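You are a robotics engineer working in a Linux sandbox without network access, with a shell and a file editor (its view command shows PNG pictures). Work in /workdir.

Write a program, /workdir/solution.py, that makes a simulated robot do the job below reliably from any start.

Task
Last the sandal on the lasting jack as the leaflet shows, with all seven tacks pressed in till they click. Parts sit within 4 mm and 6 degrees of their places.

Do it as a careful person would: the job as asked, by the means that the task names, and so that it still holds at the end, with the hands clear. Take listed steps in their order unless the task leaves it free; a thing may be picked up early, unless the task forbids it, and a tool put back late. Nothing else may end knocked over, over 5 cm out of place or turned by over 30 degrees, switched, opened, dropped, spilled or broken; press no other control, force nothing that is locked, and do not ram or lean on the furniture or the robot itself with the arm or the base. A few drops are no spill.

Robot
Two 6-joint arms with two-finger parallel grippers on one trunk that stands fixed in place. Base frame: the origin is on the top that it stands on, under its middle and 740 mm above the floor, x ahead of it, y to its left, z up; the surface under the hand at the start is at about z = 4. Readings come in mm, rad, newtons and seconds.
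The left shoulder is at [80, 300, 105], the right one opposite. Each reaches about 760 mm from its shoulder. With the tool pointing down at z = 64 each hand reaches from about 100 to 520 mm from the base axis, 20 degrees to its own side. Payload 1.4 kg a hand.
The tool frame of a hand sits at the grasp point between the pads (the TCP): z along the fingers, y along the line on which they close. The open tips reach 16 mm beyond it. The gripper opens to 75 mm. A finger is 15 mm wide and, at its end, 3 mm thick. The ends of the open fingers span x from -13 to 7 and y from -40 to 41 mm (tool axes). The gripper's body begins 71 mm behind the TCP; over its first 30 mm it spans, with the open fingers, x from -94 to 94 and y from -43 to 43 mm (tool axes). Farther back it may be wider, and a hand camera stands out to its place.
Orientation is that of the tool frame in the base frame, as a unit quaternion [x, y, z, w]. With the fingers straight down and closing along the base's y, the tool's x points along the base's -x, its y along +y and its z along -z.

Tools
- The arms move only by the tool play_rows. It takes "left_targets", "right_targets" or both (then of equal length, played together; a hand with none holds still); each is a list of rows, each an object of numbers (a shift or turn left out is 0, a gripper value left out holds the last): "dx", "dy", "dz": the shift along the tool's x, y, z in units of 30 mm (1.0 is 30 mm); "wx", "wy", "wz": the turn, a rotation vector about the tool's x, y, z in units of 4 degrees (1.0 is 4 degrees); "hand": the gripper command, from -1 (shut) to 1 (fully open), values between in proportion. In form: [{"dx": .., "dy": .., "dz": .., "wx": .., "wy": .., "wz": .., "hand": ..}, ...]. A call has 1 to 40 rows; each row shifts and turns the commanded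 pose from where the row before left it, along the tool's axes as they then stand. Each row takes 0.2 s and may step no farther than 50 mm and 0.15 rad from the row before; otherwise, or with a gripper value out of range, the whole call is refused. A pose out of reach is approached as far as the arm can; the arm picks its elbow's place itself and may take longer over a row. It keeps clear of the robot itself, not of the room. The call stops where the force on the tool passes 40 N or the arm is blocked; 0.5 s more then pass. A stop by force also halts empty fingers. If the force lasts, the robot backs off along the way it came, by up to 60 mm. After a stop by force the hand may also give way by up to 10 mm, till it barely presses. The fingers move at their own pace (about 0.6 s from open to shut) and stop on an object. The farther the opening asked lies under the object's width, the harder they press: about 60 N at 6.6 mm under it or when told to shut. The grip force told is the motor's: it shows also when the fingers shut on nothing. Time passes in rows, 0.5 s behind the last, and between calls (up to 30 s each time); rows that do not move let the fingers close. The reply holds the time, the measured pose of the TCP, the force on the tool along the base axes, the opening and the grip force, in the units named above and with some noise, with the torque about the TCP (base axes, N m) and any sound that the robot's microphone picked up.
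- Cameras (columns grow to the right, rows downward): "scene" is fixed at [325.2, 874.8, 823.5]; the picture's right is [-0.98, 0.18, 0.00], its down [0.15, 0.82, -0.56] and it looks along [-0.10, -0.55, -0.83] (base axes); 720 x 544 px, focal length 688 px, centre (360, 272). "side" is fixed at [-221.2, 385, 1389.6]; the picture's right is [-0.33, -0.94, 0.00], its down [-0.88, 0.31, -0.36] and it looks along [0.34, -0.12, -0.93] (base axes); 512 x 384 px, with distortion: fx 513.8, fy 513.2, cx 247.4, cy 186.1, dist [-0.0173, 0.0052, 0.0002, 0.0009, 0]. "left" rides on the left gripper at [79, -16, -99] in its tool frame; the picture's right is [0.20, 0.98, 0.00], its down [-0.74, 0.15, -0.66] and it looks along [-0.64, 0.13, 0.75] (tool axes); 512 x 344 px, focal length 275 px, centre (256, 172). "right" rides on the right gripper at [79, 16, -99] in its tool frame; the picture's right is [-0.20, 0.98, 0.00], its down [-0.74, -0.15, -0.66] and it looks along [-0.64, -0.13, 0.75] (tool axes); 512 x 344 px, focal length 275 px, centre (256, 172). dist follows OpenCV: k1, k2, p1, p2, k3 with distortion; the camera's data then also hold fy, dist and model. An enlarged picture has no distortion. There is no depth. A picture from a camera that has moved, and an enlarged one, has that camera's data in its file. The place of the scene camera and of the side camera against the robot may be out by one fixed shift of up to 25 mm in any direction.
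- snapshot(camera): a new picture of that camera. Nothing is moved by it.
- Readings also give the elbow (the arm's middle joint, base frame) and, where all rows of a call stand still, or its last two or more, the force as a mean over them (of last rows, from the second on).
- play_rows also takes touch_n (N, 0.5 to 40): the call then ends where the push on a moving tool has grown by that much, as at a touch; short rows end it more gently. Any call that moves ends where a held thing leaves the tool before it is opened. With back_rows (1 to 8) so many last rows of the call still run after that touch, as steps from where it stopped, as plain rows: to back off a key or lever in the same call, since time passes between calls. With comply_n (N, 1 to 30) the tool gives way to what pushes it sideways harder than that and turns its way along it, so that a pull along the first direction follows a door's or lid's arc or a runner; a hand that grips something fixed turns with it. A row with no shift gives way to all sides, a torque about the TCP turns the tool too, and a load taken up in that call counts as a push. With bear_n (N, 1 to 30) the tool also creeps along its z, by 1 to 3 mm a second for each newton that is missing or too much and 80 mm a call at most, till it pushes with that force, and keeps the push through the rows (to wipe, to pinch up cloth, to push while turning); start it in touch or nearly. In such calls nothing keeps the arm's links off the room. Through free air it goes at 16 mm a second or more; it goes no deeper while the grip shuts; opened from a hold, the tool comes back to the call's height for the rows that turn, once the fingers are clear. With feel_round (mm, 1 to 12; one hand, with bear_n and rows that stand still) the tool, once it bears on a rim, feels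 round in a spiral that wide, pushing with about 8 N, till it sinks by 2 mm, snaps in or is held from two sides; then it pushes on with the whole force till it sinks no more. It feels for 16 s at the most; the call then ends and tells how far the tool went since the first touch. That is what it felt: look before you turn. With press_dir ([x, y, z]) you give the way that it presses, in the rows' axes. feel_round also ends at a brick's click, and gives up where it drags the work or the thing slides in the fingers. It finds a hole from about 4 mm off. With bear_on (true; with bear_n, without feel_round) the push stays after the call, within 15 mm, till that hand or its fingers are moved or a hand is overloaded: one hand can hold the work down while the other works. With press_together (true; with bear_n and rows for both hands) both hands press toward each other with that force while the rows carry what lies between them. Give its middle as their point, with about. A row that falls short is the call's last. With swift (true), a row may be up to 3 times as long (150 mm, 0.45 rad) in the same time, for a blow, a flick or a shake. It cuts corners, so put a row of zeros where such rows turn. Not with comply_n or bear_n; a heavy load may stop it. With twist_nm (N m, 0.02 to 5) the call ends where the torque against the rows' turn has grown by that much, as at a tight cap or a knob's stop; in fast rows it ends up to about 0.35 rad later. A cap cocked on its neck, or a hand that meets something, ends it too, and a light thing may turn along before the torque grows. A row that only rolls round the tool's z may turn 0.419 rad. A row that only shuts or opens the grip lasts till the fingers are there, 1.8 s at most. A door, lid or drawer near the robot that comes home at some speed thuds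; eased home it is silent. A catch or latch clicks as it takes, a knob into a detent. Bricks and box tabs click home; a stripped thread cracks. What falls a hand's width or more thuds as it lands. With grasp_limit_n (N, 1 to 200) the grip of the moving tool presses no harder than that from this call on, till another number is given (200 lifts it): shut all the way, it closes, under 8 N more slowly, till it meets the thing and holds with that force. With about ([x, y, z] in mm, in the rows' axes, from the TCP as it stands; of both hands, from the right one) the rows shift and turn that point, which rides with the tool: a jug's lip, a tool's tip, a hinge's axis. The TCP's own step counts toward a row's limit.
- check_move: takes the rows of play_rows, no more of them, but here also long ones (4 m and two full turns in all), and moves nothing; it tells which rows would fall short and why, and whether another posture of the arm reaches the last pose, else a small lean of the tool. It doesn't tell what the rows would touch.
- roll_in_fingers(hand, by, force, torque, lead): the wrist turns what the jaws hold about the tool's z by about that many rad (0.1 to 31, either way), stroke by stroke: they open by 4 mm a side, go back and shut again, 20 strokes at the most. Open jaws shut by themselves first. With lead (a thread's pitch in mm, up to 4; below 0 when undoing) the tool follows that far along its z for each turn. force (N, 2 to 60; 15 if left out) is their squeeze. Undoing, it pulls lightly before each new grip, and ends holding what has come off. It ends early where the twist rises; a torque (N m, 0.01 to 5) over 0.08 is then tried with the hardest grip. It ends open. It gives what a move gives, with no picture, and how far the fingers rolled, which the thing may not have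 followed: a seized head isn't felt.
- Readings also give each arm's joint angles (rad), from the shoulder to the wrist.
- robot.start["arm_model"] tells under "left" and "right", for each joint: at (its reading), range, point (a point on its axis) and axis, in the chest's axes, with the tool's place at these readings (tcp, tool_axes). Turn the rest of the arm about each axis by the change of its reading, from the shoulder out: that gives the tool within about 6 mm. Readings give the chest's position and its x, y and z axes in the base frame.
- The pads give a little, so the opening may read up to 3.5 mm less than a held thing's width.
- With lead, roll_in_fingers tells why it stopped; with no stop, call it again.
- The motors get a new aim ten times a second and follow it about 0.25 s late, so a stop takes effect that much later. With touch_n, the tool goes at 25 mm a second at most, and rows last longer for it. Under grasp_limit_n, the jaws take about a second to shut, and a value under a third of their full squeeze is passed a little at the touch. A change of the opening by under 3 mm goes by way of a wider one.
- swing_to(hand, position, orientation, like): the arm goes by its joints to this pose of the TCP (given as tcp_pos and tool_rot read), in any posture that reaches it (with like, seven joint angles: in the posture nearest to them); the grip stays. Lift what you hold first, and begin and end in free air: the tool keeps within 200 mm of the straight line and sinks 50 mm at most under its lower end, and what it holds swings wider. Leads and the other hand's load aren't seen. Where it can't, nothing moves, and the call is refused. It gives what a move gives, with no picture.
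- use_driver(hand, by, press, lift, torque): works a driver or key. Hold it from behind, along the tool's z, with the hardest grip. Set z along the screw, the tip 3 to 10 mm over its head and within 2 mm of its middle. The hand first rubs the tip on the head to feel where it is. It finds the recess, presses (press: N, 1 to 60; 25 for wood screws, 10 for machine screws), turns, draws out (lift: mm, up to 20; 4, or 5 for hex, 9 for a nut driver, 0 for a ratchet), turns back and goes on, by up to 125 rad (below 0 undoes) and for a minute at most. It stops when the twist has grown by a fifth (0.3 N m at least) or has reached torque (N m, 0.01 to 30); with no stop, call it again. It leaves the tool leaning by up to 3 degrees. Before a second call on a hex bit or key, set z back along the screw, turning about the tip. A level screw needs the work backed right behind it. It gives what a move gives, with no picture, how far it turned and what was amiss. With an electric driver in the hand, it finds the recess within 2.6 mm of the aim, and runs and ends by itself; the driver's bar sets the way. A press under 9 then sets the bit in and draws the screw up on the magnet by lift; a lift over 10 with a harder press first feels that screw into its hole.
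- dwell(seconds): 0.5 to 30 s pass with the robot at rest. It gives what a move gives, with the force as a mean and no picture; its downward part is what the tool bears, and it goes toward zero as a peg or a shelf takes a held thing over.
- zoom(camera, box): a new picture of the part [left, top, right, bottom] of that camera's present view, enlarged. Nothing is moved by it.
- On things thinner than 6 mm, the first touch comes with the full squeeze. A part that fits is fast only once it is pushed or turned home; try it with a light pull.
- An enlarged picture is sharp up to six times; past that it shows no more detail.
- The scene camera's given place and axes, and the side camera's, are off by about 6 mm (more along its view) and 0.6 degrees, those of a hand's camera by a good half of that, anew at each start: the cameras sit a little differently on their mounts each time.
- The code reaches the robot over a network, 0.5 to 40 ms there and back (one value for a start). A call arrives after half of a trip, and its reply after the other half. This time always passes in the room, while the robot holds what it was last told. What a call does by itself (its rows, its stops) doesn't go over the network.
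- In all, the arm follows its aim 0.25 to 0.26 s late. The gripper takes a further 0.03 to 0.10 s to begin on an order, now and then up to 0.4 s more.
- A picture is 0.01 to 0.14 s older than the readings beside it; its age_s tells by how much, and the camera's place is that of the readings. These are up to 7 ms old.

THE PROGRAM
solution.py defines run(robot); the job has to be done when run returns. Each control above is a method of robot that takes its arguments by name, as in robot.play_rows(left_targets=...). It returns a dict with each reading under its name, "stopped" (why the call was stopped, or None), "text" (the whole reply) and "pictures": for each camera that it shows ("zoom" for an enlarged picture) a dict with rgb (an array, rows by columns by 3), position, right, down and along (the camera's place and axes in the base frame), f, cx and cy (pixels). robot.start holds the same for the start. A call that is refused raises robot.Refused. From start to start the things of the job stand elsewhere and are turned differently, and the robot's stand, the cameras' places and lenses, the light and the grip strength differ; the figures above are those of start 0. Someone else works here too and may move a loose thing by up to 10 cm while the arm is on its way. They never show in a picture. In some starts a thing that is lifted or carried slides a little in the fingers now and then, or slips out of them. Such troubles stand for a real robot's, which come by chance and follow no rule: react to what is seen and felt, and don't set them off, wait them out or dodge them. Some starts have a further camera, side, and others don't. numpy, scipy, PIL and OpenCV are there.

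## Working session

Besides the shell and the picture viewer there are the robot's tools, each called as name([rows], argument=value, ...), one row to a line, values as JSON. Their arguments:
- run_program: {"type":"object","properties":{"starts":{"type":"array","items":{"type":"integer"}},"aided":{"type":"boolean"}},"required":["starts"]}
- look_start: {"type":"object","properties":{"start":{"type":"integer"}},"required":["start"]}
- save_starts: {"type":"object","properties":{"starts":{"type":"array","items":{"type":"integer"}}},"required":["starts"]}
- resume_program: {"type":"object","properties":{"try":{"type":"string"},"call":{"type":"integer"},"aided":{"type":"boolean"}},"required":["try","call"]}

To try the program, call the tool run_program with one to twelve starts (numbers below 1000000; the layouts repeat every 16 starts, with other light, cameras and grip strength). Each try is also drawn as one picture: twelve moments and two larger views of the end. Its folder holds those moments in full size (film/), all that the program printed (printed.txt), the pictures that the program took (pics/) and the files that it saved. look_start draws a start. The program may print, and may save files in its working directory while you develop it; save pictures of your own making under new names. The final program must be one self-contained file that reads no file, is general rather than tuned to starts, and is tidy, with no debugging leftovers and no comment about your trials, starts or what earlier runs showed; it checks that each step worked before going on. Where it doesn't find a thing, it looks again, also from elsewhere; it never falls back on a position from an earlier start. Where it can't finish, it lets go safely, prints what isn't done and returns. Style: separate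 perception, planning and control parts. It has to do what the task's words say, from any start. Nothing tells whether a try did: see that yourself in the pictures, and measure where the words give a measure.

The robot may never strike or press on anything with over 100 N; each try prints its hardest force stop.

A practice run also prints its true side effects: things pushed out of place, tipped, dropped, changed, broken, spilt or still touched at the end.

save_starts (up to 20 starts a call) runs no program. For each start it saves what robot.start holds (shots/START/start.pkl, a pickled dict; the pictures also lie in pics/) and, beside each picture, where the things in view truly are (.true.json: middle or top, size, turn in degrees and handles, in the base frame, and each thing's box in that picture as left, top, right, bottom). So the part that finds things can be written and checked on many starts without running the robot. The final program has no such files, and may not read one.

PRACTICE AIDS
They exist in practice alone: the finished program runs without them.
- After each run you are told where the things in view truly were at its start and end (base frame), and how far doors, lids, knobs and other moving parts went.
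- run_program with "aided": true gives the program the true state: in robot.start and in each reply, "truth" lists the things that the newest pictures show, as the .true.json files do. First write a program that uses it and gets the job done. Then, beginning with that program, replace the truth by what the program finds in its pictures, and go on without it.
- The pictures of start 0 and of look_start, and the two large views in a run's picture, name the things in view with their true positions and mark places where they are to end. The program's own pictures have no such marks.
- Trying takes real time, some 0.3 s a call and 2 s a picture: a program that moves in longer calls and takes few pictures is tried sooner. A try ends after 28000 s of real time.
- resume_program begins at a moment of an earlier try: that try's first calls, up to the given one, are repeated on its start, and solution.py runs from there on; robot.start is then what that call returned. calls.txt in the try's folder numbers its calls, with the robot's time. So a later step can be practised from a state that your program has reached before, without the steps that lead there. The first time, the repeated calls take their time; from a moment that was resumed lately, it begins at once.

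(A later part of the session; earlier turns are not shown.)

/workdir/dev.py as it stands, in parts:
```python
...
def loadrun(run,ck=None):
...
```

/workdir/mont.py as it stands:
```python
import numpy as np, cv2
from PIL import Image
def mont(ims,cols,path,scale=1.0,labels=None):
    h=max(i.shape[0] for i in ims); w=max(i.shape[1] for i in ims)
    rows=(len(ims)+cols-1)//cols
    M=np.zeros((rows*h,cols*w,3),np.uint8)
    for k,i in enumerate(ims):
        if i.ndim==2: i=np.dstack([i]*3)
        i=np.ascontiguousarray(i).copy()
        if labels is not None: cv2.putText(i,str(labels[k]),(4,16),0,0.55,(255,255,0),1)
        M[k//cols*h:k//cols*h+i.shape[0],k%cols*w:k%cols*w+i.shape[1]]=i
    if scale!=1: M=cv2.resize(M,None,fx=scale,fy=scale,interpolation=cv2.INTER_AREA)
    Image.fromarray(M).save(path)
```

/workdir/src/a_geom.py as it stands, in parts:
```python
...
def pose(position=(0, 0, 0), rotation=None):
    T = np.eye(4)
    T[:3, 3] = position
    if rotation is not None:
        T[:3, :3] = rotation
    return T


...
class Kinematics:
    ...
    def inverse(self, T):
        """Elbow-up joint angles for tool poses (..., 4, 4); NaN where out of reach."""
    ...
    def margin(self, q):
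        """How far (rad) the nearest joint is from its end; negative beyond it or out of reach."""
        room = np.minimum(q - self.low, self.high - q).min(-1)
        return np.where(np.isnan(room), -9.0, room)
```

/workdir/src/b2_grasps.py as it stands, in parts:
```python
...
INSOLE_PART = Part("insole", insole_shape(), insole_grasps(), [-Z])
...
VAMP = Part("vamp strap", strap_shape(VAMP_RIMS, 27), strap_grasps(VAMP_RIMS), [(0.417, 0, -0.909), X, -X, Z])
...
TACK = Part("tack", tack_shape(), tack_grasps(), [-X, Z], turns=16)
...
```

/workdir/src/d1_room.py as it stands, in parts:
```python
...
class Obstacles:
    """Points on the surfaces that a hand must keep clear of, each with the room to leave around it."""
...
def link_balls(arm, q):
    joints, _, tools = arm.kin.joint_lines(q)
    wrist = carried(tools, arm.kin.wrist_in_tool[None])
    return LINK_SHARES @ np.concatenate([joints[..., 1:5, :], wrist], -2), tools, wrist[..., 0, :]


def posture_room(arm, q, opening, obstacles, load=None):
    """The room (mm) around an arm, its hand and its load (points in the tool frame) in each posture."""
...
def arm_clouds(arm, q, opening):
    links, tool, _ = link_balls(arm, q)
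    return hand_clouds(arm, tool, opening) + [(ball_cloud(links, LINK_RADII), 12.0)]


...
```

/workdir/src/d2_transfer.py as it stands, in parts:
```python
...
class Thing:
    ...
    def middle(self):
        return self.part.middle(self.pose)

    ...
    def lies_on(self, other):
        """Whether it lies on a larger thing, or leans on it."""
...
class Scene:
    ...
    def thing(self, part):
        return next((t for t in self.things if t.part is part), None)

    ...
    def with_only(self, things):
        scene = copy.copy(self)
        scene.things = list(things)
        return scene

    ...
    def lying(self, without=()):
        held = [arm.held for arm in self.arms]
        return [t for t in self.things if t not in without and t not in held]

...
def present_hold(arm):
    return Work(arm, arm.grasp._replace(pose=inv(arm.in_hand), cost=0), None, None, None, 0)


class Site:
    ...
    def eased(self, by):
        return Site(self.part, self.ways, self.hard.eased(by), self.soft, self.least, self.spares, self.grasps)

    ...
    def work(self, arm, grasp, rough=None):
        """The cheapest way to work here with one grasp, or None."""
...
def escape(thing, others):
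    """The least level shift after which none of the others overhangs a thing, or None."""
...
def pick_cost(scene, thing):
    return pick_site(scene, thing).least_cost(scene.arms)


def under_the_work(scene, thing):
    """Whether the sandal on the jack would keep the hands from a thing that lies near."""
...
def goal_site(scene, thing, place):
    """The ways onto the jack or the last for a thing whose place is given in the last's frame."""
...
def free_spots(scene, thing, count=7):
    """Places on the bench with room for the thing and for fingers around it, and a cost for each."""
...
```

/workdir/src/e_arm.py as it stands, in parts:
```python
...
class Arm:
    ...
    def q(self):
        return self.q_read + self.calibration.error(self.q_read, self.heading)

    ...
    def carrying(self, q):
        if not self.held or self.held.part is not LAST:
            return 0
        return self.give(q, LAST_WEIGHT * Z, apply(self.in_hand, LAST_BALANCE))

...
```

run_program(starts=[32,33,34,35,36,37,38,41,43,44,45,46], aided=true)

```text
start 32: the program ran to its end; ended at 450 s after 127 calls; force stops 0; side effects: jack last is still touched; picture: runs/047_start32/film.png
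truly, at the start (base frame, mm): flat-soled last middle [423.0, 427.0, 56.0], turned -90.0 degrees; punched insole middle [409.0, 143.0, 15.0], turned -91.0 degrees; short shank middle [487.0, 153.0, 1.0], turned 178.0 degrees; pink vamp strap middle [187.0, 234.0, 16.0], turned -170.0 degrees; glitter toe band middle [216.0, 133.0, 16.0], turned 78.0 degrees; gold heel piece middle [266.0, 633.0, 14.0], turned 97.0 degrees; lasting tack middle [245.0, 572.0, 6.0], turned 172.0 degrees; lasting tack middle [361.0, 388.0, 6.0], turned -168.0 degrees; lasting tack middle [136.0, 432.0, 6.0], turned 115.0 degrees; lasting tack middle [161.0, 206.0, 6.0], turned -71.0 degrees; lasting tack middle [59.0, 505.0, 6.0], turned -9.0 degrees; lasting tack middle [508.0, 376.0, 6.0], turned 19.0 degrees; lasting tack middle [198.0, 614.0, 6.0], turned 56.0 degrees; left slotted sole middle [311.0, -265.0, 33.0], turned 0.0 degrees; padded heel pin middle [498.0, -246.0, 33.0], turned 0.0 degrees; pegged heel middle [495.0, -318.0, 26.0], turned 0.0 degrees
truly, at the end (base frame, mm): flat-soled last middle [417.0, -488.0, 162.0], turned -54.0 degrees; punched insole middle [409.0, 143.0, 15.0], turned -91.0 degrees; short shank middle [487.0, 153.0, 1.0], turned 178.0 degrees; pink vamp strap middle [187.0, 234.0, 16.0], turned -170.0 degrees; glitter toe band middle [144.0, 86.0, 16.0], turned 1.0 degrees; gold heel piece middle [266.0, 633.0, 14.0], turned 97.0 degrees; lasting tack middle [245.0, 572.0, 6.0], turned 172.0 degrees; lasting tack middle [361.0, 388.0, 6.0], turned -168.0 degrees; lasting tack middle [136.0, 432.0, 6.0], turned 115.0 degrees; lasting tack middle [161.0, 206.0, 6.0], turned -71.0 degrees; lasting tack middle [59.0, 505.0, 6.0], turned -9.0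 degrees; lasting tack middle [508.0, 376.0, 6.0], turned 19.0 degrees; lasting tack middle [198.0, 614.0, 6.0], turned 56.0 degrees; pegged heel middle [495.0, -542.0, 26.0], turned 0.0 degrees; heel tip middle [495.0, -470.0, 13.0], turned 0.0 degrees; heel tip middle [495.0, -390.0, 13.0], turned 0.0 degrees
GAVE UP there is no room to lay the last down

start 33: the program ran to its end; ended at 82 s after 37 calls; force stops 0; side effects: none; picture: runs/047_start33/film.png
truly, at the start (base frame, mm): flat-soled last middle [373.0, 177.0, 56.0], turned -90.0 degrees; punched insole middle [367.0, -91.0, 15.0], turned -92.0 degrees; short shank middle [256.0, -132.0, 1.0], turned -35.0 degrees; pink vamp strap middle [276.0, -283.0, 20.0], turned -86.0 degrees; glitter toe band middle [283.0, 25.0, 21.0], turned -164.0 degrees; gold heel piece middle [149.0, 357.0, 14.0], turned -177.0 degrees; lasting tack middle [454.0, 202.0, 6.0], turned 164.0 degrees; lasting tack middle [129.0, 75.0, 6.0], turned 5.0 degrees; lasting tack middle [289.0, 177.0, 6.0], turned 165.0 degrees; lasting tack middle [220.0, 314.0, 6.0], turned 106.0 degrees; lasting tack middle [449.0, 153.0, 6.0], turned 43.0 degrees; lasting tack middle [91.0, 81.0, 6.0], turned -156.0 degrees; lasting tack middle [174.0, -73.0, 6.0], turned -165.0 degrees; jewel stud middle [388.0, -344.0, 22.0], turned 0.0 degrees; tall silver strap middle [420.0, -412.0, 34.0], turned 0.0 degrees; low glitter strap middle [474.0, -412.0, 25.0], turned 0.0 degrees
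truly, at the end (base frame, mm): flat-soled last middle [373.0, 177.0, 56.0], turned -90.0 degrees; punched insole middle [367.0, -91.0, 15.0], turned -92.0 degrees; short shank middle [256.0, -132.0, 1.0], turned -35.0 degrees; pink vamp strap middle [276.0, -283.0, 20.0], turned -86.0 degrees; glitter toe band middle [283.0, 25.0, 21.0], turned -164.0 degrees; gold heel piece middle [149.0, 357.0, 14.0], turned -177.0 degrees; lasting tack middle [454.0, 202.0, 6.0], turned 164.0 degrees; lasting tack middle [129.0, 75.0, 6.0], turned 5.0 degrees; lasting tack middle [289.0, 177.0, 6.0], turned 165.0 degrees; lasting tack middle [220.0, 314.0, 6.0], turned 106.0 degrees; lasting tack middle [449.0, 153.0, 6.0], turned 43.0 degrees; lasting tack middle [91.0, 81.0, 6.0], turned -156.0 degrees; lasting tack middle [174.0, -73.0, 6.0], turned -165.0 degrees; padded heel pin middle [448.0, -496.0, 33.0], turned 0.0 degrees; tall silver strap middle [420.0, -412.0, 34.0], turned 0.0 degrees; low glitter strap middle [474.0, -412.0, 25.0], turned 0.0 degrees
GAVE UP the left arm is in the way

start 34: the simulator could not run this start; take another

start 35: the simulator could not run this start; take another

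start 36: the program ran to its end; ended at 392 s after 147 calls; force stops 0; side effects: none; picture: runs/047_start36/film.png
truly, at the start (base frame, mm): flat-soled last middle [423.0, 227.0, 56.0], turned -90.0 degrees; punched insole middle [413.0, -43.0, 15.0], turned -90.0 degrees; short shank middle [477.0, -169.0, 1.0], turned 68.0 degrees; pink vamp strap middle [376.0, 207.0, 12.0], turned 168.0 degrees; glitter toe band middle [171.0, -52.0, 16.0], turned 126.0 degrees; gold heel piece middle [146.0, 153.0, 14.0], turned -95.0 degrees; lasting tack middle [247.0, 16.0, 6.0], turned 0.0 degrees; lasting tack middle [236.0, 89.0, 16.0], turned 97.0 degrees; lasting tack middle [330.0, 82.0, 6.0], turned 168.0 degrees; lasting tack middle [213.0, 412.0, 6.0], turned -24.0 degrees; lasting tack middle [344.0, 11.0, 6.0], turned -160.0 degrees; lasting tack middle [282.0, -8.0, 6.0], turned -23.0 degrees; lasting tack middle [180.0, 54.0, 6.0], turned 60.0 degrees; jewel stud middle [438.0, -294.0, 22.0], turned 0.0 degrees; tall silver strap middle [470.0, -362.0, 34.0], turned 0.0 degrees; left footbed middle [311.0, -354.0, 33.0], turned 0.0 degrees
truly, at the end (base frame, mm): flat-soled last middle [423.0, 227.0, 56.0], turned -90.0 degrees; punched insole middle [413.0, -43.0, 15.0], turned -90.0 degrees; short shank middle [477.0, -169.0, 1.0], turned 68.0 degrees; pink vamp strap middle [376.0, 207.0, 12.0], turned 168.0 degrees; glitter toe band middle [171.0, -52.0, 16.0], turned 126.0 degrees; gold heel piece middle [146.0, 153.0, 14.0], turned -95.0 degrees; lasting tack middle [131.0, 19.0, 6.0], turned -30.0 degrees; lasting tack middle [494.0, 101.0, 6.0], turned 170.0 degrees; lasting tack middle [192.0, -111.0, 6.0], turned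 130.0 degrees; lasting tack middle [213.0, 412.0, 6.0], turned -24.0 degrees; lasting tack middle [344.0, 11.0, 6.0], turned -160.0 degrees; lasting tack middle [517.0, 363.0, 6.0], turned 30.0 degrees; lasting tack middle [180.0, 54.0, 6.0], turned 60.0 degrees; padded heel pin middle [498.0, -446.0, 33.0], turned 0.0 degrees; left slotted sole middle [311.0, -465.0, 33.0], turned 0.0 degrees; tall silver strap middle [470.0, -362.0, 34.0], turned 0.0 degrees
GAVE UP no hand can get at the insole

start 37: the simulator could not run this start; take another

start 38: the program ran to its end; ended at 280 s after 76 calls; force stops 0; side effects: none; picture: runs/047_start38/film.png
truly, at the start (base frame, mm): flat-soled last middle [423.0, 127.0, 56.0], turned -90.0 degrees; punched insole middle [413.0, -143.0, 15.0], turned -90.0 degrees; short shank middle [333.0, -18.0, 1.0], turned -94.0 degrees; pink vamp strap middle [292.0, -116.0, 14.0], turned 157.0 degrees; glitter toe band middle [247.0, -94.0, 16.0], turned -119.0 degrees; gold heel piece middle [126.0, 201.0, 14.0], turned -40.0 degrees; lasting tack middle [491.0, 29.0, 6.0], turned -154.0 degrees; lasting tack middle [175.0, 60.0, 6.0], turned -174.0 degrees; lasting tack middle [86.0, -80.0, 6.0], turned -27.0 degrees; lasting tack middle [348.0, 113.0, 6.0], turned 103.0 degrees; lasting tack middle [265.0, 315.0, 6.0], turned 150.0 degrees; lasting tack middle [464.0, 275.0, 6.0], turned 139.0 degrees; lasting tack middle [117.0, 114.0, 6.0], turned -50.0 degrees; jewel stud middle [438.0, -394.0, 22.0], turned 0.0 degrees; bent shank middle [258.0, -372.0, 35.0], turned 0.0 degrees; tall silver strap middle [470.0, -462.0, 34.0], turned 0.0 degrees
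truly, at the end (base frame, mm): flat-soled last middle [423.0, 127.0, 56.0], turned -90.0 degrees; punched insole middle [413.0, -143.0, 15.0], turned -90.0 degrees; short shank middle [333.0, -18.0, 1.0], turned -94.0 degrees; pink vamp strap middle [292.0, -116.0, 14.0], turned 157.0 degrees; glitter toe band middle [247.0, -94.0, 16.0], turned -119.0 degrees; gold heel piece middle [126.0, 201.0, 14.0], turned -40.0 degrees; lasting tack middle [491.0, 29.0, 6.0], turned -154.0 degrees; lasting tack middle [175.0, 60.0, 6.0], turned -174.0 degrees; lasting tack middle [86.0, -80.0, 6.0], turned -27.0 degrees; lasting tack middle [348.0, 113.0, 6.0], turned 103.0 degrees; lasting tack middle [265.0, 315.0, 6.0], turned 150.0 degrees; lasting tack middle [464.0, 275.0, 6.0], turned 139.0 degrees; lasting tack middle [117.0, 114.0, 6.0], turned -50.0 degrees; tall silver strap middle [470.0, -462.0, 34.0], turned 0.0 degrees; padded heel pin middle [498.0, -546.0, 33.0], turned 0.0 degrees; left footbed middle [311.0, -454.0, 33.0], turned 0.0 degrees
GAVE UP no hand can get at the insole

start 41: the simulator could not run this start; take another

start 43: the simulator could not run this start; take another

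start 44: the program ran to its end; ended at 521 s after 146 calls; force stops 0; side effects: none; picture: runs/047_start44/film.png
truly, at the start (base frame, mm): flat-soled last middle [534.0, 186.0, 29.0], turned -105.0 degrees; punched insole middle [413.0, -143.0, 15.0], turned -90.0 degrees; short shank middle [420.0, 43.0, 1.0], turned -17.0 degrees; pink vamp strap middle [167.0, -79.0, 12.0], turned -87.0 degrees; glitter toe band middle [193.0, 70.0, 16.0], turned 94.0 degrees; gold heel piece middle [314.0, 294.0, 14.0], turned -119.0 degrees; lasting tack middle [254.0, -107.0, 6.0], turned -147.0 degrees; lasting tack middle [315.0, 130.0, 6.0], turned -148.0 degrees; lasting tack middle [385.0, 184.0, 13.0], turned -143.0 degrees; lasting tack middle [500.0, 0.0, 6.0], turned 102.0 degrees; lasting tack middle [224.0, 266.0, 13.0], turned 53.0 degrees; lasting tack middle [206.0, 310.0, 6.0], turned 97.0 degrees; lasting tack middle [168.0, 211.0, 6.0], turned -11.0 degrees; jewel stud middle [438.0, -394.0, 22.0], turned 0.0 degrees; tall silver strap middle [470.0, -462.0, 34.0], turned 0.0 degrees; left footbed middle [311.0, -454.0, 33.0], turned 0.0 degrees
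truly, at the end (base frame, mm): flat-soled last middle [534.0, 186.0, 29.0], turned -105.0 degrees; punched insole middle [413.0, -143.0, 15.0], turned -90.0 degrees; short shank middle [398.0, 41.0, 1.0], turned 61.0 degrees; pink vamp strap middle [167.0, -79.0, 12.0], turned -87.0 degrees; glitter toe band middle [193.0, 70.0, 16.0], turned 94.0 degrees; gold heel piece middle [314.0, 294.0, 14.0], turned -119.0 degrees; lasting tack middle [504.0, -237.0, 6.0], turned 71.0 degrees; lasting tack middle [158.0, 7.0, 6.0], turned 150.0 degrees; lasting tack middle [385.0, 184.0, 13.0], turned -143.0 degrees; lasting tack middle [500.0, 0.0, 6.0], turned 102.0 degrees; lasting tack middle [224.0, 266.0, 13.0], turned 53.0 degrees; lasting tack middle [206.0, 310.0, 6.0], turned 97.0 degrees; lasting tack middle [168.0, 211.0, 6.0], turned -11.0 degrees; tall silver strap middle [470.0, -462.0, 34.0], turned 0.0 degrees; padded heel pin middle [498.0, -546.0, 33.0], turned 0.0 degrees; jewel stud middle [438.0, -394.0, 22.0], turned 0.0 degrees
GAVE UP no hand can get at the tack

start 45: the simulator could not run this start; take another

start 46: the simulator could not run this start; take another
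```

```bash
cd /workdir; ls runs | grep 047; for s in 32 33 36 38 44; do echo == $s; grep -h "STEP\|TROUBLE\|TEXT\|LAY\|ASIDE\|HAND\|verdict\|PICK\|GAVE\|real" runs/047_start$s/log.txt | sed 's/ cpu *[0-9]*|/|/; s/  */ /g' | cut -c1-130 | head -36; done
```

```text
047_start32
047_start33
047_start34
047_start35
047_start36
047_start37
047_start38
047_start41
047_start43
047_start44
047_start45
047_start46
== 32
 36 55s| STEP last None 1
 71 196s| STEP last None 2
 71 196s| SET ASIDE toe band
 71 196s| PICK toe band left width 22.0 open 46.0 cost 0.00+0.00 [-0.05 -0.22 -0.97]
 80 363s| LAY toe band [137.12 82.86 32.71]
 87 375s| PICK last left width 51.6 open 75.0 cost 0.27+0.05 [ 0.01 0.26 -0.97]
 99 396s| HAND OVER last [355.19 43.69 207.58]
 114 430s| TEXT ['stopped in row 16 (right hand): the arm was blocked; the commanded pose is now the measured one']
 114 430s| TROUBLE the right arm was stopped: stopped in row 16 (right hand): the arm was blocked; the commanded pose is now the m
 115 430s| STEP last None 3
 116 433s| TEXT ['stopped in row 4 (right hand): the arm was blocked; the commanded pose is now the measured one']
 116 433s| TROUBLE the right arm was stopped: stopped in row 4 (right hand): the arm was blocked; the commanded pose is now the me
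 117 433s| SET ASIDE last
 117 433s| TROUBLE there is no room to lay the last down
 118 433s| SET ASIDE last
 118 433s| TROUBLE there is no room to lay the last down
 119 433s| SET ASIDE last
 119 433s| TROUBLE there is no room to lay the last down
 120 433s| SET ASIDE last
 120 433s| TROUBLE there is no room to lay the last down
 121 433s| SET ASIDE last
 121 433s| TROUBLE there is no room to lay the last down
 122 433s| SET ASIDE last
 122 433s| TROUBLE there is no room to lay the last down
 123 433s| SET ASIDE last
 123 433s| TROUBLE there is no room to lay the last down
 124 433s| SET ASIDE last
 124 433s| TROUBLE there is no room to lay the last down
 124 433s| GAVE UP there is no room to lay the last down
 125 433s| SET ASIDE last
 127 450s| real 1429.2812867164612
== 33
 36 56s| STEP last None 1
 36 56s| TROUBLE the left arm is in the way
 36 56s| STEP last None 2
 36 56s| TROUBLE the left arm is in the way
 36 56s| STEP last None 3
 36 56s| TROUBLE the left arm is in the way
 36 56s| STEP last None 4
 36 56s| TROUBLE the left arm is in the way
 36 56s| STEP last None 5
 36 56s| TROUBLE the left arm is in the way
 36 56s| STEP last None 6
 36 56s| TROUBLE the left arm is in the way
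 36 56s| STEP last None 7
 36 56s| TROUBLE the left arm is in the way
 36 56s| STEP last None 8
 36 56s| TROUBLE the left arm is in the way
 36 56s| STEP last None 9
 36 56s| TROUBLE the left arm is in the way
 36 56s| GAVE UP the left arm is in the way
 37 82s| real 127.16072273254395
== 36
 36 56s| STEP last None 1
 39 83s| STEP last None 2
 39 83s| SET ASIDE tack
 39 83s| PICK tack left width 11.9 open 35.9 cost 0.18+0.90 [-0.12 -0.31 -0.94]
 47 126s| LAY tack [506.37 363.21 5.93]
 54 141s| SET ASIDE tack
 54 141s| PICK tack left width 11.9 open 35.9 cost 0.19+0.90 [-0. -0.34 -0.94]
 64 189s| LAY tack [118.67 18.2 5.93]
 76 206s| SET ASIDE tack
 76 206s| PICK tack left width 11.9 open 18.9 cost 1.45+1.70 [-0.07 -0.33 -0.94]
 78 240s| PICK tack left width 11.9 open 18.9 cost 1.38+2.14 [-0.09 -0.42 -0.9 ]
 88 253s| LAY tack [ 178.91 -112.75 5.93]
 96 267s| SET ASIDE tack
 97 290s| PICK tack right width 11.9 open 35.9 cost 0.18+0.22 [ 0.66 0.07 -0.75]
 106 304s| LAY tack [479.99 101.25 5.93]
 114 320s| SET ASIDE tack
 114 320s| SET ASIDE insole
 118 330s| TROUBLE no hand can get at the insole
 118 330s| STEP last None 3
 118 330s| SET ASIDE tack
 118 330s| SET ASIDE insole
 122 337s| TROUBLE no hand can get at the insole
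 122 337s| STEP last None 4
 122 337s| SET ASIDE tack
 122 337s| SET ASIDE insole
 126 343s| TROUBLE no hand can get at the insole
 126 343s| STEP last None 5
 126 343s| SET ASIDE tack
 126 343s| SET ASIDE insole
 130 352s| TROUBLE no hand can get at the insole
 130 352s| STEP last None 6
 130 352s| SET ASIDE tack
 130 352s| SET ASIDE insole
 134 364s| TROUBLE no hand can get at the insole
 134 364s| STEP last None 7
 134 364s| SET ASIDE tack
== 38
 36 56s| STEP last None 1
 43 97s| STEP last None 2
 43 97s| SET ASIDE vamp strap
 43 97s| SET ASIDE insole
 47 127s| TROUBLE no hand can get at the insole
 47 127s| STEP last None 3
 47 127s| SET ASIDE vamp strap
 47 127s| SET ASIDE insole
 51 138s| TROUBLE no hand can get at the insole
 51 138s| STEP last None 4
 51 138s| SET ASIDE vamp strap
 51 138s| SET ASIDE insole
 55 144s| TROUBLE no hand can get at the insole
 55 144s| STEP last None 5
 55 144s| SET ASIDE vamp strap
 55 144s| SET ASIDE insole
 59 176s| TROUBLE no hand can get at the insole
 59 176s| STEP last None 6
 59 176s| SET ASIDE vamp strap
 59 176s| SET ASIDE insole
 63 213s| TROUBLE no hand can get at the insole
 63 213s| STEP last None 7
 63 213s| SET ASIDE vamp strap
 63 213s| SET ASIDE insole
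 67 251s| TROUBLE no hand can get at the insole
 67 251s| STEP last None 8
 67 251s| SET ASIDE vamp strap
 67 251s| SET ASIDE insole
 71 263s| TROUBLE no hand can get at the insole
 71 263s| STEP last None 9
 71 263s| SET ASIDE vamp strap
 71 263s| SET ASIDE insole
 75 275s| TROUBLE no hand can get at the insole
 75 275s| GAVE UP no hand can get at the insole
 76 280s| real 1364.9499325752258
== 44
 36 56s| STEP last None 1
 55 251s| STEP last None 2
 55 251s| SET ASIDE shank
 55 251s| SET ASIDE insole
 59 306s| TROUBLE no hand can get at the insole
 59 306s| STEP last None 3
 59 306s| SET ASIDE shank
 59 306s| PICK shank right width 16.0 open 40.0 cost 0.08+0.12 [ 0.4 -0.13 -0.91]
 71 339s| LAY shank [393.29 32.18 1.55]
 79 353s| SET ASIDE tack
 79 353s| PICK tack right width 11.9 open 35.9 cost 0.18+0.22 [-0.34 0.57 -0.75]
 89 373s| LAY tack [153.39 -0.17 5.93]
 97 387s| SET ASIDE tack
 97 387s| PICK tack right width 11.9 open 35.9 cost 0.18+0.90 [-0.17 0.28 -0.94]
 108 423s| LAY tack [ 499.02 -245.4 5.93]
 117 439s| SET ASIDE tack
 121 450s| TROUBLE no hand can get at the tack
 121 450s| STEP last None 4
 121 450s| SET ASIDE tack
 125 461s| TROUBLE no hand can get at the tack
 125 461s| STEP last None 5
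 125 461s| SET ASIDE tack
 129 474s| TROUBLE no hand can get at the tack
 129 474s| STEP last None 6
 129 474s| SET ASIDE tack
 133 485s| TROUBLE no hand can get at the tack
 133 485s| STEP last None 7
 133 485s| SET ASIDE tack
 137 494s| TROUBLE no hand can get at the tack
 137 494s| STEP last None 8
 137 494s| SET ASIDE tack
 141 505s| TROUBLE no hand can get at the tack
 141 505s| STEP last None 9
 141 505s| SET ASIDE tack
 145 516s| TROUBLE no hand can get at the tack
 145 516s| GAVE UP no hand can get at the tack
```

```bash
cd /workdir && for s in 34 35 37 41 43 45 46; do echo == $s $(ls runs/047_start$s | tr '\n' ' '); tail -n 2 runs/047_start$s/log.txt | cut -c1-150; done; free -m; grep -n "cpu" runs/047_start32/log.txt | sed -n '1,200p' | awk '{print $0}' | cut -c1-110 | sed -n '1,60p' | grep -v "found\|blind\|settle"
```

```text
== 34 log.txt pics printed.txt servo.pkl solution.py views.pkl
  42   91s cpu 34|   found vamp strap [352.  87.  17.] [371.  81.  18.] 0.85 0.87
  42   91s cpu 35|   found shank [ 508. -167.    2.] [ 496. -174.   -1.] 0.79 0.83
== 35 ck log.txt pics printed.txt servo.pkl solution.py views.pkl
  65  207s cpu 94| TRUE 
  65  207s cpu 94| STEP last None 2
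== 37 ck log.txt o pics printed.txt servo.pkl solution.py views.pkl
 114  510s cpu287| SET ASIDE last
 114  510s cpu287| SET ASIDE insole
== 41 log.txt pics printed.txt servo.pkl solution.py views.pkl
  38   79s cpu 29|   found vamp strap [ 175. -126.   12.] [ 192. -123.   10.] 0.88 0.94
  38   79s cpu 30|   found shank [359. -96.   2.] [364. -74.   3.] 0.65 0.49
== 43 ck log.txt pics printed.txt servo.pkl solution.py views.pkl
  54  136s cpu101| TRUE 
  54  136s cpu101| STEP last None 2
== 45 ck log.txt o pics printed.txt servo.pkl solution.py views.pkl
 251  596s cpu152| PICK toe band right width 22.0 open 46.0 cost 0.11+0.18 [-0.27  0.46 -0.84]
 254  618s cpu153|   refit toe band 0.93 1.0 [-0.2  0.3  0.7] [-0.2  0.3  0.7] [0.3 0.3 0.1]
== 46 ck log.txt o pics printed.txt servo.pkl solution.py views.pkl
 243  571s cpu149| LAY toe band [178.85 -95.66  32.71]
 249  579s cpu149|   touch 5.5 2.6 [0.  0.5 2.6]
               total        used        free      shared  buff/cache   available
Mem:            3987         372        3526          13         321        3614
Swap:              0           0           0
1:  36   55s cpu 14| finger fit 0.67 [ 1.04  0.16 -1.1 ] [ 0.12 -0.26 -0.47]
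2:  36   55s cpu 14| finger fit 0.55 [-0.07 -0.23 -0.45] [ 0.08 -0.24  0.47]
3:  36   55s cpu 18| calibration [346 428 303 331 107 323 317 239 205 102 104 215 242 237 379 405] jack 0.6795
4:  36   55s cpu 18| STEP last None 1
15:  47  106s cpu 33|   examined heel piece [263. 627.  17.] [263. 627.  17.] 0.94 0.99
22:  51  123s cpu 42|   examined shank [476. 146.   1.] [476. 145.  -0.] 0.97 0.91
33:  55  130s cpu 88|   examined tack [ 56. 503.   6.] [ 55. 503.   7.] 0.97 0.95
34:  59  144s cpu 90|   examined tack [495. 358.  16.] [501. 367.   4.] 0.9 0.92
42:  67  182s cpu 96|   examined tack [152. 204.   7.] [151. 203.   5.] 0.88 0.67
51:  71  196s cpu108|    THING last [419. 420.  54.] tilt 0 
52:  71  196s cpu108|    THING insole [397. 137.  15.] tilt 4 
53:  71  196s cpu108|    THING heel piece [263. 627.  17.] tilt 1 
54:  71  196s cpu108|    THING toe band [205. 130.  14.] tilt 13 
55:  71  196s cpu108|    THING vamp strap [178. 232.  15.] tilt 82 
56:  71  196s cpu108|    THING shank [476. 145.  -0.] tilt 0 
57:  71  196s cpu108|    THING tack [130. 429.   5.] tilt 91 
58:  71  196s cpu108|    THING tack [196. 611.   3.] tilt 90 
59:  71  196s cpu108|    THING tack [242. 567.   6.] tilt 90 
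60:  71  196s cpu108|    THING tack [356. 382.   6.] tilt 90 
```

```bash
cd /workdir && awk '$1>=86 && $1<=117' runs/047_start32/log.txt | sed 's/ cpu *[0-9]*|/|/; s/  */ /g' | cut -c1-150 | grep -v "settle\|touch"; sed -n '108,118p' runs/047_start32/calls.txt | cut -c1-200; cat src/d1_room.py
```

```text
 87 375s| refit toe band 0.92 1.0 [0.4 1.8 0.7] [-0.1 1.8 0.8] [ 0. -0.9 0. ]
 87 375s| PICK last left width 51.6 open 75.0 cost 0.27+0.05 [ 0.01 0.26 -0.97]
 89 384s| refit last 0.97 0.17 [-2. 0.1 1.2] [ 0.3 -2.4 2.7] [-0.5 0.7 0.3]
 91 386s| refit last 0.95 0.33 [ 0. 0.4 -0.4] [-0.5 0. -0.6] [ 0. -0.1 -0. ]
 97 393s| shut last 51.8 59.9 for 51.6 [ 0.6 -1. -1.4] [-0.1 -0.1 0.7]
 99 396s| in hand last 0.92 0.16 [ 0.5 -0.1 0.1] [-0.2 -0.1 0.5]
 99 396s| HAND OVER last [355.19 43.69 207.58]
 102 408s| refit last 0.97 0.63 [ 1.3 -0.4 0.2] [-0.1 0.6 -0. ] [ 0.7 -0. 0.2]
 104 411s| refit last 0.98 1.18 [-0.5 0.1 0.5] [ 0.6 -1.2 0.4] [0.2 0.1 0.4]
 108 416s| shut last 38.8 58.2 for 39.2 [ 0.9 -1.8 1.4] [ 0.3 -0.4 -1.3]
 113 425s| in hand last 0.95 0.54 [-3.7 -0.4 -1.5] [-1.7 3.7 -0.9]
 113 425s| CHECKPOINT last held
 114 430s| TEXT ['stopped in row 16 (right hand): the arm was blocked; the commanded pose is now the measured one']
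 114 430s| TROUBLE the right arm was stopped: stopped in row 16 (right hand): the arm was blocked; the commanded pose is now the measured one
 114 430s| CHECKPOINT after step
 114 430s| TRUE last(273 271 141 -90/1)
 115 430s| in hand last 0.96 0.54 [-0.7 0.4 -0.8] [-0. 2. -0.5]
 115 430s| STEP last None 3
 115 430s| CHECKPOINT last held
 116 433s| TEXT ['stopped in row 4 (right hand): the arm was blocked; the commanded pose is now the measured one']
 116 433s| TROUBLE the right arm was stopped: stopped in row 4 (right hand): the arm was blocked; the commanded pose is now the measured one
 116 433s| CHECKPOINT after step
 116 433s| TRUE last(274 271 140 -90/1)
 117 433s| in hand last 0.94 0.56 [-1.1 -0.7 -1. ] [ 0. 2.8 -0.6]
 117 433s| SET ASIDE last
 117 433s| TROUBLE there is no room to lay the last down
 117 433s| CHECKPOINT after step
 117 433s| TRUE last(274 271 140 -90/1)
108 416.3 s play_rows
109 417.3 s play_rows
110 418.4 s play_rows
111 420.6 s play_rows
112 424.9 s play_rows
113 425.1 s snapshot
114 429.8 s play_rows
115 430.3 s snapshot
116 432.8 s play_rows
117 433.0 s snapshot
118 433.3 s snapshot


# ======================================================================
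# Planning: the room around the arms, and routes through it
# ======================================================================

AMPLE = 20.0        # more room than this is not told apart
LEAST_MARGIN = 0.06


def hand_balls(side):
    """Balls (x, y, z, radius) that fill the hand behind its fingers; the camera is on this side of the tool's y."""
    slab = [(x, y, -80, 21) for x in (-76, -44, -12) for y in (-28, 0, 28)]
    camera = [(85, 16 * side, -105, 20), (58, 12 * side, -114, 10), (36, 8 * side, -121, 10), (12, 4 * side, -128, 10)]
    motor = [(-76, 0, -104, 22), (-44, 0, -122, 38), (-44, 0, -160, 40)]
    return np.array(slab + camera + motor, float)


FINGER_BALLS = np.array([(-5, 0, -4, 24), (-14, 0, -45, 40), (-64, 0, -56, 42)], float)
LINK_SHARES = np.array([        # of the shoulder, the elbow, the forearm's end, the wrist's motor and the wrist
    [0.85, 0.15, 0, 0, 0], [0.7, 0.3, 0, 0, 0], [0.55, 0.45, 0, 0, 0], [0.4, 0.6, 0, 0, 0], [0.2, 0.8, 0, 0, 0],
    [0, 1, 0, 0, 0], [0, 0.8, 0.2, 0, 0], [0, 0.6, 0.4, 0, 0], [0, 0.4, 0.6, 0, 0], [0, 0.2, 0.8, 0, 0],
    [0, 0, 1, 0, 0], [0, 0, 0, 1.25, -0.25]])
LINK_RADII = np.array([42, 42, 42, 44, 50, 56, 60, 54, 46, 42, 44, 42], float)


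class Obstacles:
    """Points on the surfaces that a hand must keep clear of, each with the room to leave around it."""

    def __init__(self, clouds, floor=0.0):
        clouds = list(clouds) + [(np.full((1, 3), 1e4), 0)]
        self.points = np.concatenate([points for points, _ in clouds]).astype(np.float32)
        self.slack = np.concatenate([np.full(len(points), slack) for points, slack in clouds] + [[0.0]])
        self.most_slack = max(slack for _, slack in clouds)
        self.tree, self.floor = cKDTree(self.points, balanced_tree=False, compact_nodes=False), floor

    def eased(self, by):
        """The same obstacles with less room to leave around them."""
        eased = copy.copy(self)
        eased.slack, eased.most_slack, eased.floor = self.slack - by, self.most_slack - by, self.floor - by
        return eased

    def ball_room(self, centres, radii):
        distance, index = self.tree.query(centres, distance_upper_bound=np.max(radii) + AMPLE + self.most_slack, eps=0.03)
        return np.minimum(np.minimum(distance - self.slack[index], centres[..., 2] - self.floor) - radii, AMPLE)

    def finger_room(self, tool, opening):
        points = (self.points - tool[:3, 3].astype(np.float32)) @ tool[:3, :3].astype(np.float32)
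        x, off, z = points[:, 0], np.abs(points[:, 1]) - opening / 2, points[:, 2]
        near = np.flatnonzero((np.abs(z + 30) < 68) & (np.abs(off - 14) < 38) & (np.abs(x + 40) < 72))
        if not len(near):
            return AMPLE
        x, off, z = x[near], off[near], z[near]
        rear, front, inner, outer = (np.interp(-z, -FINGER_SECTIONS[:, 0], FINGER_SECTIONS[:, k]) for k in (1, 2, 3, 4))
        beyond = np.maximum.reduce([z - FINGERTIP, -76 - z, 0.76 * (rear - x), x - front, inner - off, off - outer])
        return min((beyond - self.slack[near] - 0.015 * np.maximum(FINGERTIP - z, 0)).min(), AMPLE)

    def hand_room(self, tools, opening, balls):
        """The room (mm) around a hand at each of these tool poses."""
        room = np.minimum(self.ball_room(carried(tools, balls[:, :3]), balls[:, 3] + 3).min(1),
                          tip_height(tools, opening) - self.floor)
        near = self.ball_room(carried(tools, FINGER_BALLS[:, :3]), FINGER_BALLS[:, 3] + opening / 2).min(1) < 14
        for n in np.flatnonzero(near):
            room[n] = min(room[n], self.finger_room(tools[n], opening))
        return room


def tip_height(tools, opening):
    """How high the fingers' lowest point is; what lies far behind the tips counts as a little lower."""
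    up = tools[..., 2, :]
    heights = up[..., [0, 2]] @ FINGER_CORNERS[:, [0, 2]].T - 0.015 * (FINGERTIP - FINGER_CORNERS[:, 2])
    return (heights - np.abs(up[..., 1:2]) * (FINGER_CORNERS[:, 1] + np.asarray(opening)[..., None] / 2)).min(-1) + up[..., 3]


GUARDED_BALLS = np.array([(0, -2, 10, 11), (0, 2, 10, 11), (-60, 0, -45, 35), (0, 0, -85, 47), (80, 0, -85, 16),
                          (-80, -40, -80, 16), (-80, 40, -80, 16), (-44, 0, -130, 32)], float)


def guarded_room(kin, q, opening):
    """About how far (mm) a hand is from where the robot holds it off the arms' feet, the trunk and its own upper arm."""
    def off_rod(a, b):
        share = np.clip(((balls - a) * (b - a)).sum(-1) / ((b - a) ** 2).sum(-1), 0, 1)
        return np.linalg.norm(balls - a - share[..., None] * (b - a), axis=-1)

    joints, _, tools = kin.joint_lines(q)
    balls = GUARDED_BALLS[:, :3].copy()
    balls[:2, 1] += [-opening / 2, opening / 2]
    balls = carried(tools, balls)
    rooms = [off_rod(joints[..., 1:2, :], joints[..., 2:3, :]) - 27, off_rod(0 * Z, 40 * Z) - 45]
    for foot in (kin.base * [1, 1, 0], kin.base * [1, -1, 0]):
        rooms += [off_rod(foot, foot + 105 * Z) - 57, off_rod(foot - 68 * Y, foot + 68 * Y) - 59]
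    return (np.min(rooms, 0) - GUARDED_BALLS[:, 3]).min(-1)


def link_balls(arm, q):
    joints, _, tools = arm.kin.joint_lines(q)
    wrist = carried(tools, arm.kin.wrist_in_tool[None])
    return LINK_SHARES @ np.concatenate([joints[..., 1:5, :], wrist], -2), tools, wrist[..., 0, :]


def posture_room(arm, q, opening, obstacles, load=None):
    """The room (mm) around an arm, its hand and its load (points in the tool frame) in each posture."""
    links, tools, wrist = link_balls(arm, q)
    outer = np.r_[arm.balls[:13], FINGER_BALLS + [0, 0, 0, opening / 4]]
    rooms = [obstacles.hand_room(tools, opening, arm.balls),
             obstacles.ball_room(links[:, 3:], LINK_RADII[3:] + 6).min(1),
             np.linalg.norm((wrist - arm.kin.base)[:, :2], axis=1) - 60]
    if load is not None:
        rooms.append(obstacles.ball_room(carried(tools, load), 2.0).min(1))
        outer = np.r_[outer, np.c_[load[::6], np.full(len(load[::6]), 12)]]
    apart = np.linalg.norm(carried(tools, outer[:, :3])[:, :, None] - links[:, None, :11], axis=3)
    rooms.append((apart - outer[:, 3:] - LINK_RADII[:11]).min((1, 2)) + 6)
    return np.min(rooms, 0)


@functools.lru_cache(16)
def finger_cloud(opening):
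    return fingers(opening).surface(4)


def ball_cloud(centres, radii):
    index = np.arange(70) + 0.5
    height, angle = 1 - index / 35, index * 2.39996
    sphere = np.c_[np.sqrt(1 - height ** 2)[:, None] * np.c_[np.cos(angle), np.sin(angle)], height]
    return (centres[:, None] + radii[:, None, None] * sphere).reshape(-1, 3)


def hand_clouds(arm, tool, opening):
    return [(apply(tool, finger_cloud(2 * round(opening / 2))), 4.5),
            (ball_cloud(apply(tool, arm.balls[:, :3]), arm.balls[:, 3]), 7.0)]


def arm_clouds(arm, q, opening):
    links, tool, _ = link_balls(arm, q)
    return hand_clouds(arm, tool, opening) + [(ball_cloud(links, LINK_RADII), 12.0)]


@functools.lru_cache(1)
def furniture_clouds():
    return [(JACK.surface(3.5), 1.5), (STAND.surface(5), 2.5), (joined([box(*rack) for rack in RACKS]).surface(6), 3.5),
            (LEAFLET.surface(18), 9.0), (NEXT_KIT.surface(9), 5.0),
            (joined([box(*block) for block in NEIGHBOURS]).surface(28), 14.0)]


def robot_shape(arms):
    """The arms' feet and the trunk."""
    feet = [box([x - 38, x + 38], [y - 102, y + 102], [0, 4]) + turned(x, y, [(0, 42), (130, 42)])
            for x, y, _ in (arm.kin.base for arm in arms)]
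    return joined(feet + [turned(0, 0, [(0, 54), (90, 54), (120, 26)] + [(z, 26) for z in range(200, 760, 110)])])


def joint_span(a, b):
    """About how far (mm) the hand travels between two postures."""
    return np.linalg.norm((a - b) * [450, 420, 380, 240, 220, 130], axis=-1)


def plan_route(arm, goal, opening, obstacles, load=None):
    """Postures that lead to the goal in straight joint moves, or None."""
    rng, start = np.random.default_rng(arm.stand), arm.q

    def room(q):
        return posture_room(arm, q, opening, obstacles, load)

    ends = room(np.array([start, goal]))

    def clear(q):
        need = np.minimum(ends[0] + 0.08 * joint_span(q, start), ends[1] + 0.08 * joint_span(q, goal))
        return room(q) >= np.minimum(need, 13) - 1.5

    @functools.lru_cache(None)
    def passable(i, j):
        q = np.linspace(nodes[i], nodes[j], int(joint_span(nodes[i], nodes[j]) / 13) + 3)[1:-1]
        return all(clear(part).all() for part in (q[::4], np.delete(q, slice(None, None, 4), 0)) if len(part))

    nodes = np.array([start, goal])
    if passable(0, 1):
        return [goal]
    tools = arm.kin.forward(nodes)
    backed = [shifted(T, way * by) for T in tools for way in (Z, -T[:3, 2]) for by in (25, 60, 120, 200)]
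    fresh = np.r_[arm.kin.inverse(np.array(backed)), [[q[0], -0.05, 1.3, 0.95, 1.57, q[5]] for q in nodes]]
    for count, spread in ((30, 0.25), (60, 0.5), (120, 0.8)):
        between = start + rng.uniform(0, 1, (count, 1)) * (goal - start) + rng.normal(0, spread, (count, 6))
        fresh = np.r_[fresh, between + [0, -0.2, -0.1, 0, 0, 0]]
        fresh = fresh[arm.margin(fresh) > LEAST_MARGIN]
        nodes, fresh = np.r_[nodes, fresh[clear(fresh)] if len(fresh) else fresh], fresh[:0]
        costs = joint_span(nodes[:, None], nodes) + 80
        for _ in range(2 * count):
            before = dijkstra(costs, indices=0, return_predecessors=True)[1]
            if before[1] < 0:
                break
            path = [1]
            while path[0] != 0:
                path.insert(0, before[path[0]])
            blocked = next((edge for edge in zip(path, path[1:]) if not passable(*sorted(edge))), None)
            if blocked is None:
                return list(nodes[path[1:]])
            costs[blocked], costs[blocked[::-1]] = 0, 0
    return None
```

View /workdir/runs/047_start32/film.png

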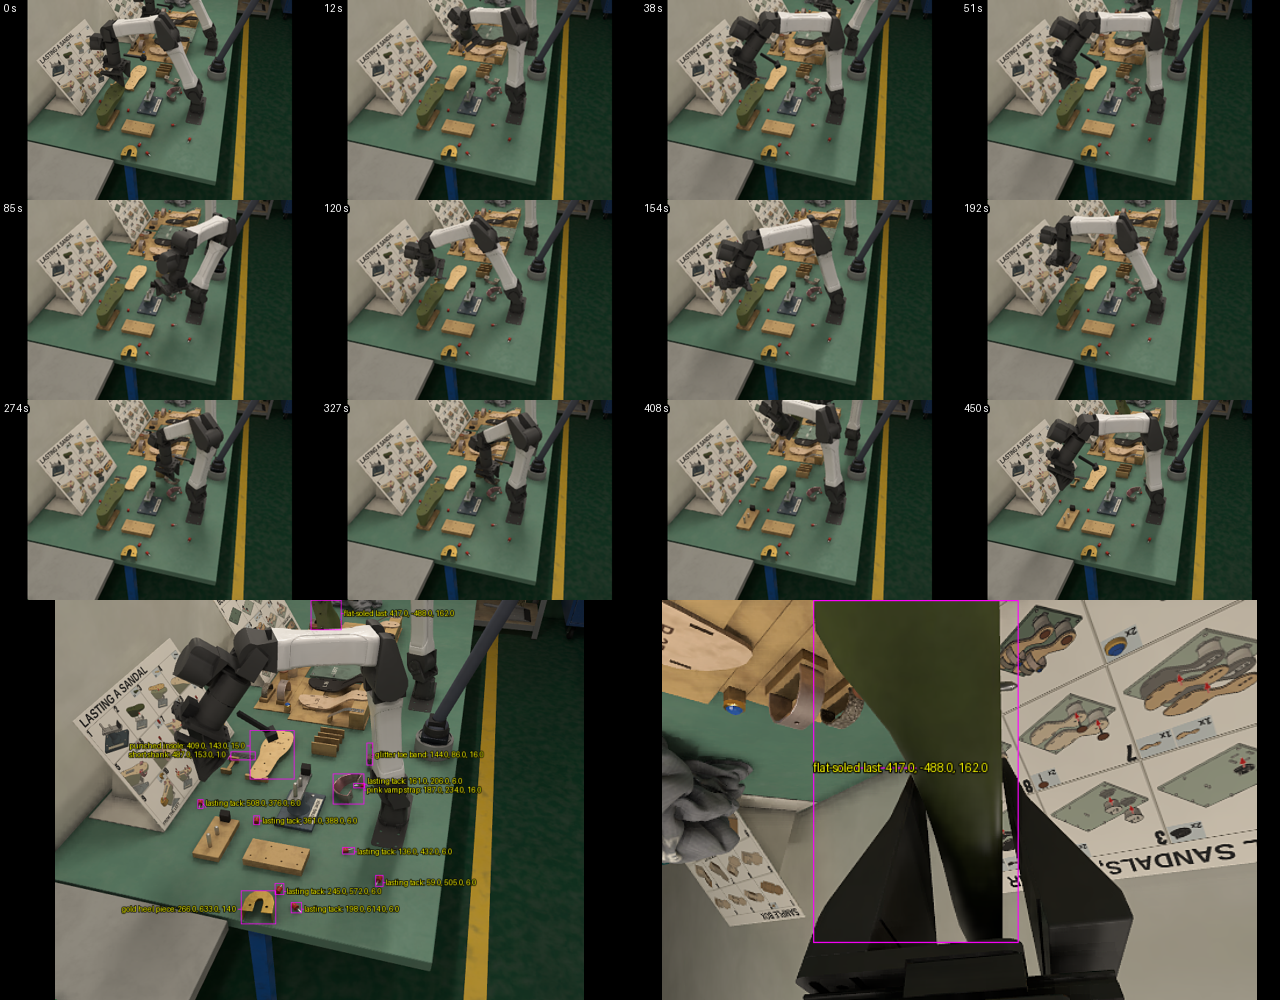

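```bash
cd /workdir && grep -n "def servo" -A8 dev.py | head -14; python - <<'E'
from dev import *
job,V=loadrun('047_start32','0113')
a=job.arms[1]; sc=job.scene
print('tool',a.pose.round(2)); print('q',a.q,'carry',a.carrying(a.q),'bias',a.bias); print(a.in_hand.round(2))
print('left',job.arms[0].q,job.arms[0].pose[:3,3],job.arms[0].parked)
goal=goal_site(sc,a.held,pose()); w=goal.work(a,present_hold(a).grasp) or goal.eased(1.8).work(a,present_hold(a).grasp)
tool=w.way[0]@inv(a.in_hand); q=a.kin.inverse(tool); print(tool.round(2),q,a.carrying(q),a.margin(q))
print(posture_room(a,q[None],a.opening,Obstacles(arm_clouds(a.partner,a.partner.q,a.partner.opening))))
j2,_=loadrun('047_start32','0114'); b=j2.arms[1]; print(b.q,b.pose.round(2))
print(link_balls(b,b.q)[0].round()); print(link_balls(j2.arms[0],j2.arms[0].q)[0].round())
E
```

```text
107:def servo(run):
108-    o=[]
109-    with open(glob.glob(f'/workdir/runs/{run}*/servo.pkl')[-1],'rb') as f:
110-        while True:
111-            try: o.append(pickle.load(f))
112-            except EOFError: return o
113-def checkpoint(*a): pass
114-def dpose(A, B):
115-    D = inv(A) @ B
tool [[ -0.47   0.18   0.86 287.23]
 [  0.44   0.89   0.06 -35.44]
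 [ -0.76   0.41  -0.5  310.84]
 [  0.     0.     0.     1.  ]]
q [ 1.14 -0.11  1.42  1.16  2.43  1.25] carry [-0.   -0.02 -0.02 -0.06  0.04  0.01] bias [ 0. -0. -0. -0.  0. -0.]
[[ -0.7   -0.71  -0.07  99.91]
 [ -0.06  -0.03   1.    27.47]
 [ -0.71   0.7   -0.02 117.64]
 [  0.     0.     0.     1.  ]]
left [-0.5   0.11  1.38  1.01  1.56 -0.  ] [406.87 490.52 224.73] True
[[ -0.7   -0.03   0.72 259.14]
 [  0.71   0.06   0.7  225.68]
 [ -0.07   1.    -0.02 175.12]
 [  0.     0.     0.     1.  ]] [ 1.28  0.41  2.09 -0.89  2.08  1.53] [-0.   -0.03 -0.02 -0.12  0.    0.03] 0.4807628202889176
[20.]
[ 1.29  0.41  2.1  -0.86  2.08  1.52] [[ -0.7   -0.02   0.71 254.5 ]
 [  0.7    0.12   0.7  224.22]
 [ -0.1    0.99  -0.07 157.29]
 [  0.     0.     0.     1.  ]]
[[  69. -265.  138.]
 [  73. -250.  174.]
 [  77. -235.  210.]
 [  81. -219.  247.]
 [  86. -199.  295.]
 [  92. -178.  343.]
 [ 103. -141.  311.]
 [ 114. -105.  278.]
 [ 125.  -68.  245.]
 [ 136.  -31.  213.]
 [ 147.    6.  180.]
 [ 168.   81.  223.]]
[[ 80. 312. 140.]
 [ 84. 314. 179.]
 [ 87. 316. 219.]
 [ 91. 318. 258.]
 [ 95. 321. 311.]
 [100. 324. 363.]
 [142. 347. 379.]
 [184. 370. 395.]
 [226. 393. 411.]
 [268. 416. 427.]
 [309. 439. 443.]
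 [383. 480. 414.]]
```

```bash
cd /workdir && ls runs/047_start38/ck runs/047_start44/ck | tr '\n' ' '; python - <<'E'
from dev import *
job,V=loadrun('047_start38','0043'); sc=job.scene
vamp=sc.thing(VAMP); ins=sc.thing(INSOLE_PART)
for t in sc.things: print(t.part.name,t.middle.round(),end='; ')
print('\ncost',pick_cost(sc,vamp),'w/o insole',pick_cost(sc.with_only(sc.lying([ins])),vamp),'insole',pick_cost(sc,ins),escape(vamp,[ins]),escape(ins,[vamp]),ins.lies_on(vamp))
print(free_spots(sc,ins))
job,V=loadrun('047_start44','0121'); sc=job.scene
for t in sc.things:
    if t.part is TACK: print(t.middle.round(),pick_cost(sc,t),under_the_work(sc,t),len(free_spots(sc,t)))
E
```

```text
runs/047_start38/ck: 0043.pkl 0047.pkl 0051.pkl 0055.pkl 0059.pkl 0063.pkl 0067.pkl 0071.pkl 0075.pkl 0076.pkl  runs/047_start44/ck: 0055.pkl 0059.pkl 0121.pkl 0125.pkl 0129.pkl 0133.pkl 0137.pkl 0141.pkl 0145.pkl 0146.pkl last [416. 138.  56.]; insole [ 412. -131.   14.]; heel piece [117. 204.  16.]; toe band [246. -87.  13.]; vamp strap [ 292. -108.   11.]; shank [329.  -9.  -1.]; tack [341. 123.   5.]; tack [110. 119.   5.]; tack [ 83. -77.   5.]; tack [169.  65.   4.]; tack [253. 323.   5.]; tack [487.  42.   5.]; tack [ 95. -79.  25.]; 
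cost 0.6909945987655615 w/o insole 0.6909945987655615 insole 0.1535353535353538 None [0. 0. 0.] False
[]
[154.   3.   6.] 0.40912182407047937 False 7
[ 498. -244.    4.] 0.635867900478098 False 7
[166. 209.   6.] 0.8163197413164403 False 7
[497.  -5.   4.] 0.4056808802622571 False 7
[205. 307.   5.] 1.4817268310425944 False 7
[223. 263.  13.] 0.593051706597605 False 7
[382. 179.  14.] 3.262579695404896 False 7
```

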